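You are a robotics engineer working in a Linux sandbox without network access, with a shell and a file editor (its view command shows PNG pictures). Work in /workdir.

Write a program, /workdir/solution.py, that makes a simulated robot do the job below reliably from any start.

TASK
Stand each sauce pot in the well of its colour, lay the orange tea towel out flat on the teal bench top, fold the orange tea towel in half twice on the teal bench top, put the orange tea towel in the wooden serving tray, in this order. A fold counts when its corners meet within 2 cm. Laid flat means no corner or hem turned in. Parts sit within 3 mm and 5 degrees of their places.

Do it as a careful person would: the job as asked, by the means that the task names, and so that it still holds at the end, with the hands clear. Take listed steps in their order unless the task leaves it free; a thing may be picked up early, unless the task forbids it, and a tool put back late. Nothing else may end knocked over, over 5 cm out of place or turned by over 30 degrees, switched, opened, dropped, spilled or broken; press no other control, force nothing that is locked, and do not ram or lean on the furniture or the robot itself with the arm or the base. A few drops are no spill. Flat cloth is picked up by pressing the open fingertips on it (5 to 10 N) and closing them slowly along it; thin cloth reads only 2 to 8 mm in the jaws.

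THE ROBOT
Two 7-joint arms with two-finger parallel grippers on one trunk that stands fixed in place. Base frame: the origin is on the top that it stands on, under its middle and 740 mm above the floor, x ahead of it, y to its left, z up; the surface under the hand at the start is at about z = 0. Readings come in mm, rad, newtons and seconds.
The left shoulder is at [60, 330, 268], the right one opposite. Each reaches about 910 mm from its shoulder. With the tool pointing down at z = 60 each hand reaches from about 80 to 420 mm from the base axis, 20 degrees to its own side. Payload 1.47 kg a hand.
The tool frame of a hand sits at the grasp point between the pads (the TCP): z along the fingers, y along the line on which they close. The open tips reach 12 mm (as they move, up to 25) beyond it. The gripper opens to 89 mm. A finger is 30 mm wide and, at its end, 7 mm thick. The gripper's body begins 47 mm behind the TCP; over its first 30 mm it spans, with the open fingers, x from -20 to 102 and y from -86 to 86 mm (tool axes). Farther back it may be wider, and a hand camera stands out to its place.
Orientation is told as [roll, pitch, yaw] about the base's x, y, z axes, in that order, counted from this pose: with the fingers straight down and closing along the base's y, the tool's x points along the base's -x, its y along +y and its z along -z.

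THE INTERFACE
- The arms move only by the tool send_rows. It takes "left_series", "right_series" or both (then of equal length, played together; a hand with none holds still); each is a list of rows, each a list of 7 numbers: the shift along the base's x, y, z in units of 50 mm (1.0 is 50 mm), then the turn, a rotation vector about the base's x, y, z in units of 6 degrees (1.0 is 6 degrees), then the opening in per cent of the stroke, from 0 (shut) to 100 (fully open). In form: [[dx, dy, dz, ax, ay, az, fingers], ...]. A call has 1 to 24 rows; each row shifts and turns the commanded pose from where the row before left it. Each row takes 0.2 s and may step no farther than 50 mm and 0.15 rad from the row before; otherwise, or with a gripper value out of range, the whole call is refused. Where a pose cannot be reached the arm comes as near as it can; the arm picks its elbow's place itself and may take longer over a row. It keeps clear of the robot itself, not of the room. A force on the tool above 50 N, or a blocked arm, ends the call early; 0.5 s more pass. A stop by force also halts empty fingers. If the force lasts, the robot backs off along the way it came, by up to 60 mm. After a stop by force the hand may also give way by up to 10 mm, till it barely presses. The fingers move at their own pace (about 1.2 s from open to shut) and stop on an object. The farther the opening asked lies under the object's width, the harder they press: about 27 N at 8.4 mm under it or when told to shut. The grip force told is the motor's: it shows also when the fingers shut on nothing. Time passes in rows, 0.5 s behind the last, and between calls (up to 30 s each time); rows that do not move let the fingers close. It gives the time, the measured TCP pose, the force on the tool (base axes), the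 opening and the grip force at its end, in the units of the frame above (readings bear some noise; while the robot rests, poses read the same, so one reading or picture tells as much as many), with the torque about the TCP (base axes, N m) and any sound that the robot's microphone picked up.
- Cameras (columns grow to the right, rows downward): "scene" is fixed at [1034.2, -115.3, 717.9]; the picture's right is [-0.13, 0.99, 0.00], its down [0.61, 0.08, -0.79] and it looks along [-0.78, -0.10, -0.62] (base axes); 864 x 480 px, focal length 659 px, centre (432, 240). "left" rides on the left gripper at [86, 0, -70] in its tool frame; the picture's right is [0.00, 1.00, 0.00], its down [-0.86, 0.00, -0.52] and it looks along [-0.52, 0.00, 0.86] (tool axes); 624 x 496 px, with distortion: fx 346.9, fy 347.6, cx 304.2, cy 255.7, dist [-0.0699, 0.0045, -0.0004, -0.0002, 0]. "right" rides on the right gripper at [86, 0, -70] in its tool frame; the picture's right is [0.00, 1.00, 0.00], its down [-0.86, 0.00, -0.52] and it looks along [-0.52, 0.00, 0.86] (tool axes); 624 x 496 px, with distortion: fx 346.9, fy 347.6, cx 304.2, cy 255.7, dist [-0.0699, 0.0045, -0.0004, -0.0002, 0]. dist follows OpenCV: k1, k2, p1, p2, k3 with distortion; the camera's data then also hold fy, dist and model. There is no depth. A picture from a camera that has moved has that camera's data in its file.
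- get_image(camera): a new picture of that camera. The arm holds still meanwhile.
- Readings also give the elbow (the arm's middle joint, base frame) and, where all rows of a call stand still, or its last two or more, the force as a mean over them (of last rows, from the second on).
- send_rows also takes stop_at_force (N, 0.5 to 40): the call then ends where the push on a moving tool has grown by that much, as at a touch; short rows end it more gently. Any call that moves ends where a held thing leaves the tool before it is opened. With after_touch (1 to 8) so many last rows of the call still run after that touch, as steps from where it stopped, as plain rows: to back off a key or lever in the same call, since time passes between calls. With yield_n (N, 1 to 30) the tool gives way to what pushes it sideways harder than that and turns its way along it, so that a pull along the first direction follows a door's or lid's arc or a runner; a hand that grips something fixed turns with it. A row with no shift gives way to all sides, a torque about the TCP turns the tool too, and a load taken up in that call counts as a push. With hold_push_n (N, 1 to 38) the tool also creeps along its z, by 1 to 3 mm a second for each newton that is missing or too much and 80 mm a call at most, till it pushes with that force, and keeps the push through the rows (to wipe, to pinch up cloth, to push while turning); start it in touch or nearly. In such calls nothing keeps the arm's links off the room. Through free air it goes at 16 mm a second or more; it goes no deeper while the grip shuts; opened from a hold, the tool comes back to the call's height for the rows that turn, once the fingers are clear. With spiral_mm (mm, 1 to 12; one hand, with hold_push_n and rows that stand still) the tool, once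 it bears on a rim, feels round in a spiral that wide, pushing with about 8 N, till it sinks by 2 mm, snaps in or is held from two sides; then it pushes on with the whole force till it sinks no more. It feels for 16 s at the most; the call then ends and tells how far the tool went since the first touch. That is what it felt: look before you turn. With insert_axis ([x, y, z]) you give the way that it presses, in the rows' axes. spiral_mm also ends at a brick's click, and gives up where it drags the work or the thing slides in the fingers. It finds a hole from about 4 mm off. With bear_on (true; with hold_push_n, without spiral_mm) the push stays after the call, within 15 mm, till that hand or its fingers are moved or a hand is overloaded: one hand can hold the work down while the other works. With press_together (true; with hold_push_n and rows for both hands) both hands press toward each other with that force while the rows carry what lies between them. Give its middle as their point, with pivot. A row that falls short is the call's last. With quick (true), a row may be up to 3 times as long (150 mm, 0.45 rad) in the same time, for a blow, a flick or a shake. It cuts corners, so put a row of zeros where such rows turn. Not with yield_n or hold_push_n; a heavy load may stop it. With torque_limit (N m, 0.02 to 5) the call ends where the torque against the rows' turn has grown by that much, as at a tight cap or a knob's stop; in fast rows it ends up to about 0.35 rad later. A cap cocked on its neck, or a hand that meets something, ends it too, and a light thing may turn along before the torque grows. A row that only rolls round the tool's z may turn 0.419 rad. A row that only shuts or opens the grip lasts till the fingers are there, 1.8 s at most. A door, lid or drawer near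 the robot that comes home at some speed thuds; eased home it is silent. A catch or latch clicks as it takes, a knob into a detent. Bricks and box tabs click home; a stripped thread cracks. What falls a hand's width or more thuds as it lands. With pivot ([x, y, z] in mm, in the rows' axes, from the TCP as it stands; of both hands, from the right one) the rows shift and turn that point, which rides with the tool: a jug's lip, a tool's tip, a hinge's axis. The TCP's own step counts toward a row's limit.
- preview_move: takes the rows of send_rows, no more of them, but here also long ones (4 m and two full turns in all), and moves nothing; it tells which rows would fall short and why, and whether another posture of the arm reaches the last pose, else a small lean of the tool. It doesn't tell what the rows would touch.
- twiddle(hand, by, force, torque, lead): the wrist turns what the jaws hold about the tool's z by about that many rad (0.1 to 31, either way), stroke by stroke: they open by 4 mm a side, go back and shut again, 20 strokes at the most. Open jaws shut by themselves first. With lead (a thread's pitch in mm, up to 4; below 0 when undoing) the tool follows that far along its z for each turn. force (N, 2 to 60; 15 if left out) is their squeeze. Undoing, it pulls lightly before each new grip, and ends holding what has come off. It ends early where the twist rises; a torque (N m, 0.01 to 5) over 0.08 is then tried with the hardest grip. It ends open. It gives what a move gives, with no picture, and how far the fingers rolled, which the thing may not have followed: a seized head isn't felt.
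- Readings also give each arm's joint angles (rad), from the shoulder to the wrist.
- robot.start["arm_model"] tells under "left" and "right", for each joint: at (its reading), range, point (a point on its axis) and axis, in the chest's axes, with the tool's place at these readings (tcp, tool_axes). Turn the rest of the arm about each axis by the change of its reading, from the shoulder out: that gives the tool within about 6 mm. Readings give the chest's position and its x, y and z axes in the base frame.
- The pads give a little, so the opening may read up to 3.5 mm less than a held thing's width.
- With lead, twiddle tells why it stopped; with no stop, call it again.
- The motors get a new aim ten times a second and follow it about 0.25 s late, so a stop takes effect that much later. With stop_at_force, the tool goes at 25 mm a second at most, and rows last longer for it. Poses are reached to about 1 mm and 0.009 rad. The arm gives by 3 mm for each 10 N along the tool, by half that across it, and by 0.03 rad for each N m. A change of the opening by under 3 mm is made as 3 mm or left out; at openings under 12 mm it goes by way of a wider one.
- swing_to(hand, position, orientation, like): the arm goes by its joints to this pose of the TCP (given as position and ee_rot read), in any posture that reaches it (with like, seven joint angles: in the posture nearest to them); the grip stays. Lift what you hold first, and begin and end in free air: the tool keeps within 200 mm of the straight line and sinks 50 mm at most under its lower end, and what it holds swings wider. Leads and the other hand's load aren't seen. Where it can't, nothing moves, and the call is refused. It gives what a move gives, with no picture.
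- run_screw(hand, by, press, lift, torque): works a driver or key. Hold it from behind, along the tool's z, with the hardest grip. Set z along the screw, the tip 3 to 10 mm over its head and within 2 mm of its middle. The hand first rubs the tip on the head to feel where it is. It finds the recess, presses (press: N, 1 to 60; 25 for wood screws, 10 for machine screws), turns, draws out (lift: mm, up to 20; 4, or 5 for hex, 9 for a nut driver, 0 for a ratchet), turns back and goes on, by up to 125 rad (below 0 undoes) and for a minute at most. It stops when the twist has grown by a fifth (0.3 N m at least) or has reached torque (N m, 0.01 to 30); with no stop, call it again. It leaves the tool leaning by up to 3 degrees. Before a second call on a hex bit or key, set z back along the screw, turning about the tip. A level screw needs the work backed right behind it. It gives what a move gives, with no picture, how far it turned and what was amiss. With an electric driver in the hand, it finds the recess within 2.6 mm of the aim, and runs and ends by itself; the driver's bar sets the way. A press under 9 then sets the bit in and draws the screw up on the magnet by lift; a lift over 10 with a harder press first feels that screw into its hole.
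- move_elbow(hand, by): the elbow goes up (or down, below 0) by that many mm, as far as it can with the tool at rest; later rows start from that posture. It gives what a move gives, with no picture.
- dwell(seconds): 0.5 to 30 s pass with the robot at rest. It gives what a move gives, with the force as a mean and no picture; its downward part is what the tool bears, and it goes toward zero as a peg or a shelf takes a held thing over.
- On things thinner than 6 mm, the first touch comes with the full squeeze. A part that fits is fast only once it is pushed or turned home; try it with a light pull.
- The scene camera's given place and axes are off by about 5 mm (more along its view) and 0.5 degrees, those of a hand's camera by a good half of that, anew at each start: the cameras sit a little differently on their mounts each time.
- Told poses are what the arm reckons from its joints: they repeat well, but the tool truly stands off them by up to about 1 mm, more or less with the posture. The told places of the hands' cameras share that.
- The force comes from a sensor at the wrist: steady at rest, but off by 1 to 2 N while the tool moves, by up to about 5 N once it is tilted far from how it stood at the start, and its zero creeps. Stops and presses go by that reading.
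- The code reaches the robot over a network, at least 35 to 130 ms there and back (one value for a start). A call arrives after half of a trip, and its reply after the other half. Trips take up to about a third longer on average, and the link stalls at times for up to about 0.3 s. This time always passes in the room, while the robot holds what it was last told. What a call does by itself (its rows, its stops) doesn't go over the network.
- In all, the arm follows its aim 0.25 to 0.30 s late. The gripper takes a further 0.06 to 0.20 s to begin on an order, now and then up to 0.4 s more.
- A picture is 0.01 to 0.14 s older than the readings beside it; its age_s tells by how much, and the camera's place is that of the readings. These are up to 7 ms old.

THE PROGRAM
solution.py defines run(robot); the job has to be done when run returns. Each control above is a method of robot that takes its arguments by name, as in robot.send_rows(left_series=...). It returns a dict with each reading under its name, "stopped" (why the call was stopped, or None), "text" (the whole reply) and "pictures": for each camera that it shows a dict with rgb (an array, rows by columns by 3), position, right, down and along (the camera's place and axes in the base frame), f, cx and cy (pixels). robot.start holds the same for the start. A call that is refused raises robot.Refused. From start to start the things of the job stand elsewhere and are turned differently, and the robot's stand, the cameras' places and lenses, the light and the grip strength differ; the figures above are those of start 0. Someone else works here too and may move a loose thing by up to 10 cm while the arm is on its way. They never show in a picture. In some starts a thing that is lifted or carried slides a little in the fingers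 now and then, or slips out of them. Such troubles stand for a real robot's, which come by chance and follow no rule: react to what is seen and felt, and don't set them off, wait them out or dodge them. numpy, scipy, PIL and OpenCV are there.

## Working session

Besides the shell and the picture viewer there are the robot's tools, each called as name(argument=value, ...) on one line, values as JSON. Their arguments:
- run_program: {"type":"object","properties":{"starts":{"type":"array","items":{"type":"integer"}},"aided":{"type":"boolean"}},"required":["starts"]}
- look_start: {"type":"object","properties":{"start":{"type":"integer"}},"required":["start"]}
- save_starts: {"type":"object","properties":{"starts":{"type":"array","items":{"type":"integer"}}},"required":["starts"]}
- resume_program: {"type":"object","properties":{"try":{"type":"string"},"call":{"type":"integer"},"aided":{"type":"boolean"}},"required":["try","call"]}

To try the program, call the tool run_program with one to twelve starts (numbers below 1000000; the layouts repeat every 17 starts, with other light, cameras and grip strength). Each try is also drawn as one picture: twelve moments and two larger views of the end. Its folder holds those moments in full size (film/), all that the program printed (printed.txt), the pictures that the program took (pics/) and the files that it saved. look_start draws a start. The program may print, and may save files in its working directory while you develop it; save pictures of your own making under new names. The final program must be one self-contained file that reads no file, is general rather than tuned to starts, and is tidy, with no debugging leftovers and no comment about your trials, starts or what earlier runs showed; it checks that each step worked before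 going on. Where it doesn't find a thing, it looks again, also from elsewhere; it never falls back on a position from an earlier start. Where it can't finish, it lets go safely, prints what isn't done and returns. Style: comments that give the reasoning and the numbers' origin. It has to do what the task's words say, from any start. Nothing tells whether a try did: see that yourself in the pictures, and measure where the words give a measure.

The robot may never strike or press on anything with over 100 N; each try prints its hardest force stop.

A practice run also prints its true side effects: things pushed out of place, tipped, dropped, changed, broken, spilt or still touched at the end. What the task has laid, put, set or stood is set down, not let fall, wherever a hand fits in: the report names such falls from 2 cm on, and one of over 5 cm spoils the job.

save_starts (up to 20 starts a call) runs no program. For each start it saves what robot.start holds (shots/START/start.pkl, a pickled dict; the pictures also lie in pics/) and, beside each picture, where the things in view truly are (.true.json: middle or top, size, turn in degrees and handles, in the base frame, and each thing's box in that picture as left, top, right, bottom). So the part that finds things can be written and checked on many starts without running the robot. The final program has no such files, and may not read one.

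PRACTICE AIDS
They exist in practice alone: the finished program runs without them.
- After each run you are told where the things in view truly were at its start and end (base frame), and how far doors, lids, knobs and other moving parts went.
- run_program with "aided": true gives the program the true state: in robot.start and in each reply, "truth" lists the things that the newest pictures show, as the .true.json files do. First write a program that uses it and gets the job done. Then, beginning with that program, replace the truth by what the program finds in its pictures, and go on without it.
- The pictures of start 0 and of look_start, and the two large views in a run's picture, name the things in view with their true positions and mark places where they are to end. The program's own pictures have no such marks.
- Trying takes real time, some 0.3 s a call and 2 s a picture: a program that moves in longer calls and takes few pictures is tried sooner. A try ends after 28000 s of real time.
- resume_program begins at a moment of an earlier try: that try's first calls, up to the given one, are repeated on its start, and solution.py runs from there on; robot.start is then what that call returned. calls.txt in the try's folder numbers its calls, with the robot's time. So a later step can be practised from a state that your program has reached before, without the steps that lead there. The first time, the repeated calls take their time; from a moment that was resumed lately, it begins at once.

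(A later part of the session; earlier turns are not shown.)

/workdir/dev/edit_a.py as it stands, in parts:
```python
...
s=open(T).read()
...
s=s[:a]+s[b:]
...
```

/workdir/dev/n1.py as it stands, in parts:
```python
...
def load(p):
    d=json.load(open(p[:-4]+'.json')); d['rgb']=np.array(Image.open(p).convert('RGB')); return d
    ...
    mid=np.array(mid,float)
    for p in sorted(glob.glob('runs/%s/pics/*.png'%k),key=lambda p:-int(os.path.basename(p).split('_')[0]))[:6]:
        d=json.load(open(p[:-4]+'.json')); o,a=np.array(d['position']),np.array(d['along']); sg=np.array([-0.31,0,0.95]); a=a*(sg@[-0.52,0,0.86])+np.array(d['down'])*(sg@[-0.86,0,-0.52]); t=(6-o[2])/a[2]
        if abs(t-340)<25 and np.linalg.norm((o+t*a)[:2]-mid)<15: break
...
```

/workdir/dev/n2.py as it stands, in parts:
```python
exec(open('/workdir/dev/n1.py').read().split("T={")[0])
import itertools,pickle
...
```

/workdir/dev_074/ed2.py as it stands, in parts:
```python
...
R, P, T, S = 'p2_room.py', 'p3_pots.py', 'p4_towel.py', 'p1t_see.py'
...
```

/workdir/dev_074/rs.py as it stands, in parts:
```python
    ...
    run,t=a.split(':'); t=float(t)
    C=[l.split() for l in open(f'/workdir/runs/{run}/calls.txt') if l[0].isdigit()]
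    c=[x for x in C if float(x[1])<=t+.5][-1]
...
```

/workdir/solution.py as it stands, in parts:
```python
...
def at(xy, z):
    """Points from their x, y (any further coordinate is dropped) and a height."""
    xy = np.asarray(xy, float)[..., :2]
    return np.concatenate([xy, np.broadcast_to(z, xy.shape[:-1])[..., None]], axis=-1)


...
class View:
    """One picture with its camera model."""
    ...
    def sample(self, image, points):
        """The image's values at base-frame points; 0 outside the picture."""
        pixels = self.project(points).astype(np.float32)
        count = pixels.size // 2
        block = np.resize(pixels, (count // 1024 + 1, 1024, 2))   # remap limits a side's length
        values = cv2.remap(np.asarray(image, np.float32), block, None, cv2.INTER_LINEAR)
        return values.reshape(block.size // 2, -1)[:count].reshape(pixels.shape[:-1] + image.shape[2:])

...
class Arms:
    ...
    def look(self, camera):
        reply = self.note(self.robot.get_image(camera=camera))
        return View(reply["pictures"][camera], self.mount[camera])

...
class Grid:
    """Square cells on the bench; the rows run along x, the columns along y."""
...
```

View /workdir/v/tray_c.png

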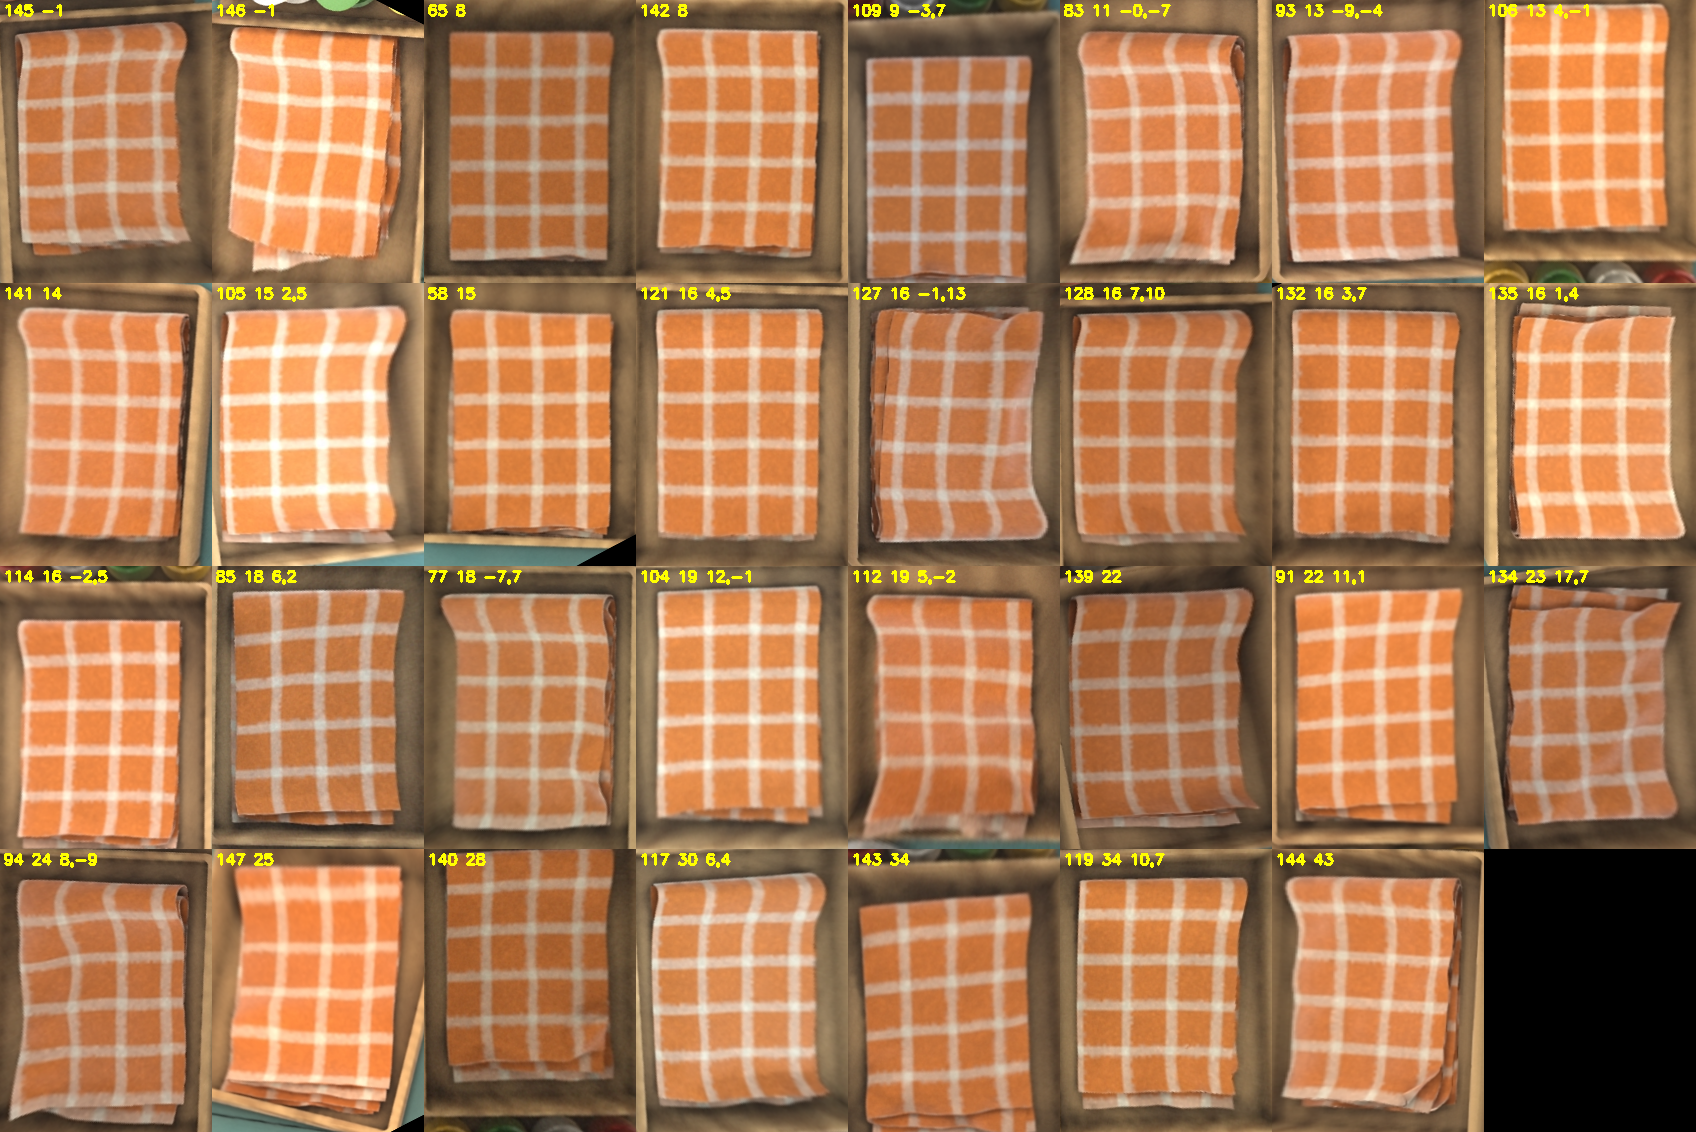

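```bash
cd /workdir; cat > dev/n3.py <<'E'
exec(open('/workdir/dev/n1.py').read().split("T={")[0])
d='runs/083_start'+sys.argv[1]; t0=float(sys.argv[2]); cy=float(sys.argv[3])
calls=[l.split() for l in open(d+'/calls.txt') if l[0].isdigit()]
im=[float(c[1]) for c in calls if c[3]=='get_image']
ps=[p for p in sorted(glob.glob(d+'/pics/*.png'),key=lambda p:int(os.path.basename(p).split('_')[0])) if not os.path.basename(p).startswith('000')]
sel=[]
for p,t in zip(ps,im):
    j=json.load(open(p[:-4]+'.json'))
    if t>=t0 and 'scene' not in p and j['position'][2]>380:
        if sel and t-sel[-1][1]<8: sel.pop()
        sel.append((p,t))
tiles=[]
for p,t in sel[:54]:
    v=S.View(load(p)); g=S.Grid((100,cy-330),(640,cy+330),3.3).xy
    a=v.sample(v.rgb,S.at(g,2.0)).clip(0,255).astype(np.uint8).copy(); cv2.putText(a,'%.0f'%t,(3,14),0,0.5,(255,255,0),2); tiles.append(a)
while len(tiles)%9: tiles.append(tiles[0]*0)
Image.fromarray(np.vstack([np.hstack(tiles[i:i+9]) for i in range(0,len(tiles),9)])).save('v/seq_%s.png'%sys.argv[1])
E
python3 dev/n3.py 148 200 -280 & python3 dev/n3.py 146 1100 -350; wait; sed -n 1966,2330p solution.py | cut -c1-150
```

```text
def flaws(seen):
    """What the towel lacks to lie flat, in mm: of its length, its width and each corner.
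    Flat cloth measures up to 11 mm under its size, more on a single line where a hem has a
    kink, and its corners up to 9 mm rounded; the least that turns in is about 15 mm."""
    narrowest = np.sort(seen.spans, axis=1)[:, :2] + (22, 12)
    return np.r_[(LONG, SHORT) - narrowest.min(axis=1), seen.cuts - 10].clip(0)


def overhang(seen):
    """How far the towel has to move to lie well on the bench."""
    return max(0.0, 8 - depth_in(seen.region, seen.frame).min())


class Flatten(ClothHands):
    """Lifted near both ends of a long hem, the towel hangs flat and can be laid flat. In
    a heap these corners are not to be seen, so gravity finds them: the end that trails
    last is a corner, the end that trails last from a corner is the opposite one, and when
    the towel is laid from these two the other two stick out."""

    def __init__(self, robot):
        super().__init__(robot)
        self.chance = np.random.default_rng(0)   # so that a repeated try differs a little
        self.trailed = False   # the towel lies as it was trailed, its best end toward the aid
        self.diagonal = 1      # the direction in which it is next laid from opposite corners
        self.lays = []         # the directions in which it has been laid from a hem since then
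        self.tidied = []       # the flaws worked on since it was last laid
        self.shares = []       # and how much of it lay open before each
        self.fruitless = 0     # fresh starts in a row that led to no lay from a hem

    def tip_pose(self, hand, tip, gap=PINCH_GAP):
        """The hand over a tip, closing as nearly across it as may be; else None."""
        yaw = heading(tip.spot - tip.place)
        if hand == self.aid:
            yaw = self.yaw + np.clip(wrap(yaw + 180 - self.yaw), -50, 50)
        return next(filter(None, (self.either_way(hand, tip.spot, yaw + turn, gap)
                                  for turn in (0, 25, -25, 50, -50, 75, -75))), None)

    def best_end(self, seen, likely):
        """Of the ends that the lead hand can pinch, the way to the one that sticks out most.
        One that shows a corner's stripes counts for more, as does one toward `likely`."""
        def merit(way):
            tip = seen.tip(way)
            if self.tip_pose(self.lead, tip) is None:
                return -np.inf
            return (dist(tip.place, seen.middle) + 90 * tip.corner + 30 * tip.plain + 60 * way @ likely
                    + self.chance.uniform(0, 25))

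        return max(direction(np.arange(0.0, 360.0, 20.0)), key=merit)

    def take_end(self, hand, seen, way, near=None):
        """Pinches the towel across the end that lies farthest along `way`. The height of a
        heap is not known, so the hand looks again from close by, and feels for the cloth.
        If it catches nothing, it tries wider."""
        tip = seen.tip(way, near)
        low = self.tip_pose(hand, tip)
        self.gap[hand] = PINCH_GAP
        hovers = [low.moved(-height * low.axes[:, 2]) for height in (130, 100, 65)] if low else []
        seen = any(self.in_reach(hand, pose) and self.travel(hand, pose) for pose in hovers) and self.outline_now(hand)
        if not seen:
            return False
        tip = seen.tip(way, tip.place)
        for gap in (PINCH_GAP, 72.0) if tip.plain or hand == self.lead else ():
            low, self.gap[hand] = self.tip_pose(hand, tip, gap), gap
            if low is None or not self.travel(hand, low.moved(65 * UP)):
                break
            self.move({hand: low.moved(30 * UP)}, 25.0)
            self.move({hand: low}, 6.0, stop_at_force=6.0)
            if self.close_on([hand], steps=[(0.0, 0.0, 0.0, int(gap / 10))]):
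                return True
        return False

    def trail(self):
        """The lead hand lifts the towel clear, over the aid's end of the work area, and
        lays most of it out toward its own side."""
        hand, middle = self.lead, self.middle
        start, turned = middle - 240 * self.side, self.yaw - 60 * self.side[1]
        self.last_seen = start
        self.stand_off(self.aid)
        self.last_seen = middle + 60 * self.side
        via = (self.tips(hand)[:2] + start) / 2
        via[0] = max(via[0], middle[0])
        return (self.lift([hand], 60.0) and self.has_cloth(hand)
                and self.haul({hand: [(at(via, 400), turned), (at(start, 480), turned)]})
                and self.haul({hand: [(at(middle + 195 * self.side, 165), self.yaw)]}, 35.0))

    def spread(self, way, reach, beyond, to_edge=False):
        """Lifts the towel with both hands, draws it taut between them and drags it along `way`:
        1 is away from the robot, -1 toward it. The cloth hangs 220 mm, and its lower hem lands
        tucked under unless it is then dragged on for some 50 mm. The hands stop 42 mm up and
        about `reach` past the middle, with room to go `beyond`. Tells whether both still have it."""
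        middle, forward = self.middle, way * AHEAD
        span = dist(*(self.tips(h)[:2] for h in HANDS))
        offset = {self.aid: -np.clip(span / 2, 155, 178)}
        offset[self.lead] = offset[self.aid] + np.clip(span - 20, 215, 330)

        def both(points):
            return {h: [(p + at(offset[h] * self.side, 0), self.yaw) for p in points] for h in HANDS}

        if not (self.lift(HANDS, 50.0, 25.0) and self.haul(both([at(middle, 300)]), 35.0)):
            return False
        # Opposite corners lie 488 mm apart, and each is held some 25 mm in.
        self.go({self.lead: [(at(middle + (offset[self.aid] + 448) * self.side, 300), self.yaw)]}, 10.0, stop_at_force=3.0)
        offset[self.lead] = offset[self.aid] + (self.tips(self.lead) - self.tips(self.aid))[:2] @ self.side - 4
        self.go(self.shifted([self.lead], (-35 * self.side, 300)))   # slack for the swivels
        self.last_seen, self.tidied, self.shares = middle, [], []
        lates, margin = (range(-150, 1, 15), -25) if to_edge else (range(-30, 91, 15), 32)
        for late, short in sorted(itertools.product(lates, range(0, 91, 15)), key=lambda o: abs(o[0]) + 1.1 * o[1]):
            end = middle + (reach + late) * forward
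            path = [at(end - (270 - short) * forward, z) for z in (275, 240)] + [at(end, 42)]
            last = at(end + beyond * forward, 5)
            hanging = np.linspace(path[1] - at(LONG / 2 * self.side, 0), path[1] + at(LONG / 2 * self.side, 0), 21)
            poses = depth_in(self.bench, last) > margin and self.room_at(hanging) > -15 and self.tip_poses(both(path + [last]))
            # Two hands that lean toward each other meet at their wrists.
            if poses and all(dist(*(p.p - 247 * p.axes[:, 2] for p in pair)) > 195 for pair in zip(*poses.values())):
                for hand in HANDS:
                    self.prepare(hand, poses[hand])
                if self.reaches(self.tip_poses(both(path))):
                    return self.haul(both(path[:1]), 35.0) and self.haul(both(path[1:]), 28.0)
        return False

    def drag(self, hands, way, run, gap):
        """Drags the cloth under the leading fingertips, which press with 4 N, as far of that
        run as the hands can go; meanwhile they open to that gap."""
        def possible(run):
            ends = {h: self.pose(h).moved(at(run * way, 0)) for h in hands}
            return all(self.tips_allowed(h, p.p) and self.in_reach(h, p) and self.clearance(p, gap) > 5
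                       and depth_in(self.bench, self.tips(h)[:2] + (run + gap / 2) * way) > 12 for h, p in ends.items())

        run = next(filter(possible, np.arange(run, 0.0, -5.0)), 0.0)
        self.rub(hands, 4.0, way, (0.3 * run, gap, 7.0, 4), (0.7 * run, gap, 7.0, int(run / 12) + 1))
        self.release(hands)

    def touchdown(self, hand, run):
        """Way points that set a held hem down toward the robot. The strip between the fingers and
        the hem hangs in front, so the fingers land pointing that way, as far as the arm allows,
        and going slightly backward. The `run` after that takes up the slack behind them, which
        would else stay as a pleat. None if the hand cannot press there."""
        place = self.tips(hand)[:2]
        low, end = place + 6 * AHEAD, place + (6 - run) * AHEAD
        stance = self.pinch_pose(hand, end - 15 * AHEAD, self.yaw)
        for tilt in (35, 25, 15, 0) if stance else ():
            stations = ((place, 42, -tilt), (low, 7, -tilt), (low, 8, 7), (end, 7.5, 7))
            way = [dipped(stance, at(p, z), 0.0, -AHEAD, dip) for p, z, dip in stations]
            if tilt == 0 or (all(self.in_reach(hand, p) and self.clearance(p, 0.0) > 8 for p in way)
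                             and min(self.rear(hand, p) for p in way[:3]) > REAR_PLANNED + 15 and self.reaches({hand: way})):
                return way
        return None

    def lay_inward(self):
        """Lays the towel toward the robot with the held hem leading. The hands open with the
        front finger on the cloth, which undoes the pinch, and drag on till all is taut again."""
        self.lays.append(-1)
        if not self.spread(-1, 25, 60):
            return
        for run in (45.0, 30.0):
            ways = {h: self.touchdown(h, run) for h in HANDS}
            if all(ways.values()):
                if not self.move(ways, 12.0):
                    self.drag(HANDS, -AHEAD, 35.0, 50.0)
                return
        self.go(self.shifted(HANDS, (0.0, 7)), 14.0)
        self.release(HANDS, -45 * AHEAD)

    def lay_outward(self):
        """Far out, the fingers cannot point the way that keeps the held hem from landing tucked
        under, so it is let go over the bench's edge. The near hem lies well, to drag it back in by.
        The aid holds on till a look shows enough cloth on the bench to keep the rest from falling."""
        self.lays.append(1)
        if self.spread(1, self.front - 20 - self.middle[0], 30, to_edge=True):
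            self.go(self.shifted(HANDS, (30 * AHEAD, 10)), 14.0)
            self.last_seen = np.array([self.tips(self.lead)[0] - SHORT / 2, self.middle[1]])
            self.release([self.lead])
            seen = self.see_from(self.lead, self.last_seen, 420.0)
            if not (seen and seen.share > 0.45):
                self.stand_off(self.lead)
                self.last_seen, over = self.middle, self.tips(self.aid)[:2] - 50 * AHEAD
                for z in (420, 330, 250, 170):
                    if self.go({self.aid: [(at(over, 120), self.yaw), (at(self.middle - 150 * self.side, z), self.yaw)]}, 30.0):
                        return
                self.go({self.aid: [(at(self.middle - 100 * AHEAD - 150 * self.side, 40), self.yaw)]}, 30.0)
            self.release([self.aid])

    def turn_over(self):
        """Laid toward the robot by its far hem, the towel lands on its other face. The strip
        beyond the fingers then lies turned over on top, and is stroked out from behind it."""
        self.lays.append(-1)
        if self.spread(-1, 80, 30) and self.go(self.shifted(HANDS, (0.0, 7)), 14.0):
            pins = {h: self.tips(h)[:2] + (HEM_IN + 24) * AHEAD for h in HANDS}
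            self.release(HANDS)
            self.unroll(pins, -AHEAD, self.yaw, 2.0)

    @staticmethod
    def hem_spots(seen, hem):
        """Where to pinch near both ends of a long hem, or None. If its far corner does not show,
        the cloth may taper there, as where it is folded from corner to corner. A finger that
        lands beyond that fold sweeps both layers up, so the far pinch keeps 10 mm inside."""
        def point(along, inward):
            return hem.marks[-1] + (along - STRIPE_PITCH * (len(hem.marks) - 1), inward) @ hem.last

        def margin(u, v):
            return min(10.0, seen.depth(point(u, v - 20)) + 8, *(seen.depth(point(u + s, v + 27)) for s in (-15, 15)))

        near = hem.marks[0] + (END_IN, HEM_IN) @ hem.first
        for mate in seen.hems:
            way = mate.marks[0] - hem.marks[0]
            if (300 < np.linalg.norm(way) < LONG + 15 and min(unit(way) @ hem.first[0], -unit(way) @ mate.first[0]) > 0.8
                    and hem.first[1] @ mate.first[1] > 0.4 and len(hem.marks) + len(mate.marks) >= 7):
                return [near, mate.marks[0] + (END_IN, HEM_IN) @ mate.first]
        # The two hands need 220 mm between them.
        far = max(itertools.product(np.arange(LONG - END_IN - 8, 262, -12), (HEM_IN, 34, 28)), key=lambda p: margin(*p))
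        return [near, point(*far)] if len(hem.marks) >= 5 and margin(*far) > -6 else None

    def hands_at(self, spots, gap=PINCH_GAP):
        """Both hands over two spots, closing square to the line between them."""
        spots = sorted(spots, key=lambda p: -p @ self.side)
        return {h: self.pinch_pose(h, p, heading(spots[1] - spots[0]), gap) for h, p in zip((self.lead, self.aid), spots)}

    def long_hems(self, seen):
        """The best near (-1) and far (1) long hem that the hands can take, each as a merit and
        their poses. The more of it shows, the better: of two flaps that overlap, that is the
        upper one, which lifts off freely. A hem that has just led a lay counts for less. Only a
        towel that is mostly open is better laid outward, since another might slide off the bench."""
        options, outward = [], 2 if seen.share > 0.7 else -3
        for hem in seen.hems:
            spots = self.hem_spots(seen, hem)
            poses = spots and abs(unit(spots[1] - spots[0])[1]) > 0.35 and self.hands_at(spots)
            way = -int(np.sign(hem.first[1] @ AHEAD))
            if poses and all(poses.values()):
                options.append((len(hem.marks) + dist(*spots) / 20 + outward * way - 5 * self.lays[-2:].count(way), way, poses))
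        return {way: (merit, poses) for merit, way, poses in sorted(options, key=lambda o: o[0])}

    def by_opposite_corners(self):
        """Takes the trailing end too and lays the towel from both. Where that end lies too near
        to be another corner, the towel is put down; it is then a better one to start from."""
        seen = self.see_from(self.aid, self.middle - 100 * self.side, 380.0, self.yaw - 45 * self.side[1])
        length = dist(seen.tip(-self.side).place, self.tips(self.lead)[:2]) if seen else 0.0
        if length < 235 or not self.take_end(self.aid, seen, -self.side):
            end = max((self.middle + s * self.side for s in range(140, 330, 20)),
                      key=lambda p: min(depth_in(self.bench, p), 70) + p @ self.side / 10)
            self.trailed = self.go({self.lead: [(at(end, 18), self.yaw)]}, 35.0)
        elif self.spread(self.diagonal, 70, 30) and self.haul(self.shifted(HANDS, (25 * self.diagonal * AHEAD, 8)), 20.0):
            self.release([self.lead])
            seen = self.see_from(self.lead, self.middle + 50 * self.side, 420.0)
            # Folded from corner to corner, it covers 0.6 of its area at the most.
            if seen and seen.share < 0.63 and self.has_cloth(self.aid):
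                self.by_next_corner(seen, self.diagonal)

    def by_next_corner(self, seen, laid):
        """The aid keeps its corner while the lead takes the other one of the same long hem. That
        sticks out, up to 230 mm behind the line from corner to corner, on the lead's side. If its
        flap is the lower of the two, the upper one catches on the hem and the towel does not open.
        It tends to fold alike next time, so it is then laid the other way, which swaps the flaps."""
        back = -laid * AHEAD
        held, tip = self.tips(self.aid)[:2], seen.tip(unit(0.7 * self.side + back))
        inward = unit(tip.spot - tip.place)
        inner = tip.place + 55 * inward
        spot = inner if not tip.corner and seen.depth(inner) > 28 else tip.spot
        if (275 < dist(tip.place, held) < LONG + 30 and (tip.place - held) @ back > 85
                and any(self.pinch({self.lead: self.pinch_pose(self.lead, p, heading(held - p))})
                        for p in (spot, spot + 12 * inward))):
            self.diagonal = -laid
            (self.lay_inward if laid > 0 else self.lay_outward)()

    def start_afresh(self, seen, likely=np.zeros(2)):
        """Takes the towel by an end. One that keeps landing as a rope is taken by its side instead."""
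        self.fruitless, self.lays = 0 if self.lays else self.fruitless + 1, []
        way, near = self.best_end(seen, likely), None
        if self.fruitless > 2 and seen.share < 0.4:
            self.fruitless, way = 0, left_of(seen.axis(left_of(AHEAD)))
            near = seen.points[seen.nearest(seen.middle + 80 * way)]
        if self.take_end(self.lead, seen, way, near) and self.trail():
            self.by_opposite_corners()

    def drag_out(self, seen, a, b, lacking, slant=0.0, inside=22.0, apart=240.0):
        """Drags the towel by the side of its frame from a anticlockwise to b, outward and with that
        slant toward b, the fingers so far inside and apart. That draws out a pleat, and unrolls what
        is tucked under at the far side, which stays behind on the bench."""
        along, long_side = unit(b - a), dist(a, b) > (LONG + SHORT) / 2
        outward = -left_of(along)
        way = unit(outward + slant * along)
        lines = [(a + b) / 2 + s * apart * along for s in ((-0.5, 0.5) if long_side else (0,))]
        spots = [seen.points[seen.nearest(p)] - inside * outward for p in lines]
        hand = self.lead if outward @ self.side > 0 else self.aid
        poses = self.hands_at(spots, 12.0) if long_side else {hand: self.either_way(hand, spots[0], heading(along), 12.0)}
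        runs = [run for run in np.arange(min(lacking + 50, 100), 19.0, -10.0)
                if self.room_at(at(np.linspace(a, b, 9) + run * way, 5)) > 5]
        if not (runs and all(poses.values()) and min(depth_in(self.bench, p + 45 * way) for p in spots) > 0
                and self.come_down(poses, 12.0, seen)):
            return False
        self.drag(poses, way, runs[0], 12.0)
        return True

    def stroke_corner(self, seen, k):
        """Strokes a corner that is turned over on top back out, and presses its kink flat."""
        before, corner, after = seen.frame[[k - 1, k, (k + 1) % 4]]
        outward = unit(unit(corner - before) + unit(corner - after))
        edge = seen.points[seen.nearest(corner)]
        reach = seen.cuts[k] + 18
        hand = self.lead if (corner - seen.middle) @ self.side > 0 else self.aid
        pose = self.either_way(hand, edge - reach * outward, heading(outward) + 90, 12.0)
        if not self.come_down({hand: pose}, 12.0, seen):
            return False
        self.go(self.shifted([hand], (0.0, seen.z + 4), (reach * outward, seen.z + 4)), 9.0)
        self.rub([hand], 5.0, outward, (6.0, 12.0, 0.0, 2))
        self.release([hand])
        return True

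    def tidy(self, seen):
        """Works on a small flaw of a towel that lies open; tells whether there was one to try.
        Each remedy is tried once after a lay, a drag across the towel twice."""
        lacking = flaws(seen)
        self.shares.append(seen.share)
        stalled = len(self.shares) > 2 and seen.share < min(0.9, self.shares[-3] + 0.04)
        unseen = 20.0 * (overhang(seen) > 0)   # allowed on top, where a hem hangs over the bench's edge
        if seen.share < 0.72 - unseen / 400 or lacking[1] > 70 + unseen or lacking[2:].max() > 45 or stalled:
            return False
        sides = [(seen.frame[k], seen.frame[(k + 1) % 4]) for k in range(4)]
        nearest = min(range(4), key=lambda k: depth_in(self.bench, np.mean(sides[k], axis=0)))
        remedies = [(self.drag_out, *sides[nearest - 2], overhang(seen), 0.0, 70.0, 320.0)] if overhang(seen) else []
        for flaw, pair in ((1, (0, 2)), (0, (1, 3))):
            # First by a true hem; of two, by the one that led the lay and has the pleat behind it.
            pair = sorted(pair, key=lambda k: (seen.hem_share(*sides[k], STRIPE_IN[1 - flaw]) < 0.5,
                                               -sum(self.lays[-1:]) * (sides[k][0] + sides[k][1])[0]))
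            remedies += [(self.drag_out, *sides[k], lacking[flaw]) for k in pair * (1 + flaw) if lacking[flaw]]
        for k in np.nonzero(lacking[2:])[0]:
            # A large flap is mostly tucked under, and unrolls in a drag straight away from it.
            drag = (self.drag_out, *sides[2 if k < 2 else 0], lacking[2 + k])
            remedies += [(*drag, 0.7 if k % 2 else -0.7)] * int(lacking[2 + k] > 10) + [(self.stroke_corner, k), drag]
        tried = list(self.tidied)
        for remedy, *details in remedies:
            # A side or a corner is known again by the direction in which it lies.
            place = np.mean(details[:2], axis=0) if remedy == self.drag_out else seen.frame[details[0]]
            name = int(np.round(heading((place - seen.box[0]) / (SHORT, LONG)) / 45)) % 8
            if name in tried:
                tried.remove(name)
                continue
            self.tidied.append(name)
            if remedy(seen, *details):
                return True
        return False

    def flatten(self, seen):
        """One step toward a flat towel. Where lays from a hem lead nowhere, it starts afresh."""
        trailed, self.trailed = self.trailed, False
        hems, lacking = self.long_hems(seen), flaws(seen)
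        self.diagonal = 1 if seen.share > 0.76 else self.diagonal
        if self.tidy(seen) or not lacking.any():
            return
        if self.lays[-1:] == [1] and -1 in hems and overhang(seen):
            way, lay = -1, self.lay_inward
        elif not hems or len(self.lays) >= (6 if seen.share > 0.7 else 3):
            self.start_afresh(seen, -self.side * trailed)
            return
        elif 1 in hems and not lacking[:2].any() and 0 < lacking.max() <= 12:
            # A corner's tip that stroking did not mend is kinked under; on the other face it is on top.
            way, lay = 1, self.turn_over
        else:
            way = max(hems, key=lambda w: hems[w][0])
            lay = self.lay_outward if way > 0 else self.lay_inward
        if self.pinch(hems[way][1], seen):
            lay()
        else:
            self.lays.append(way)
```

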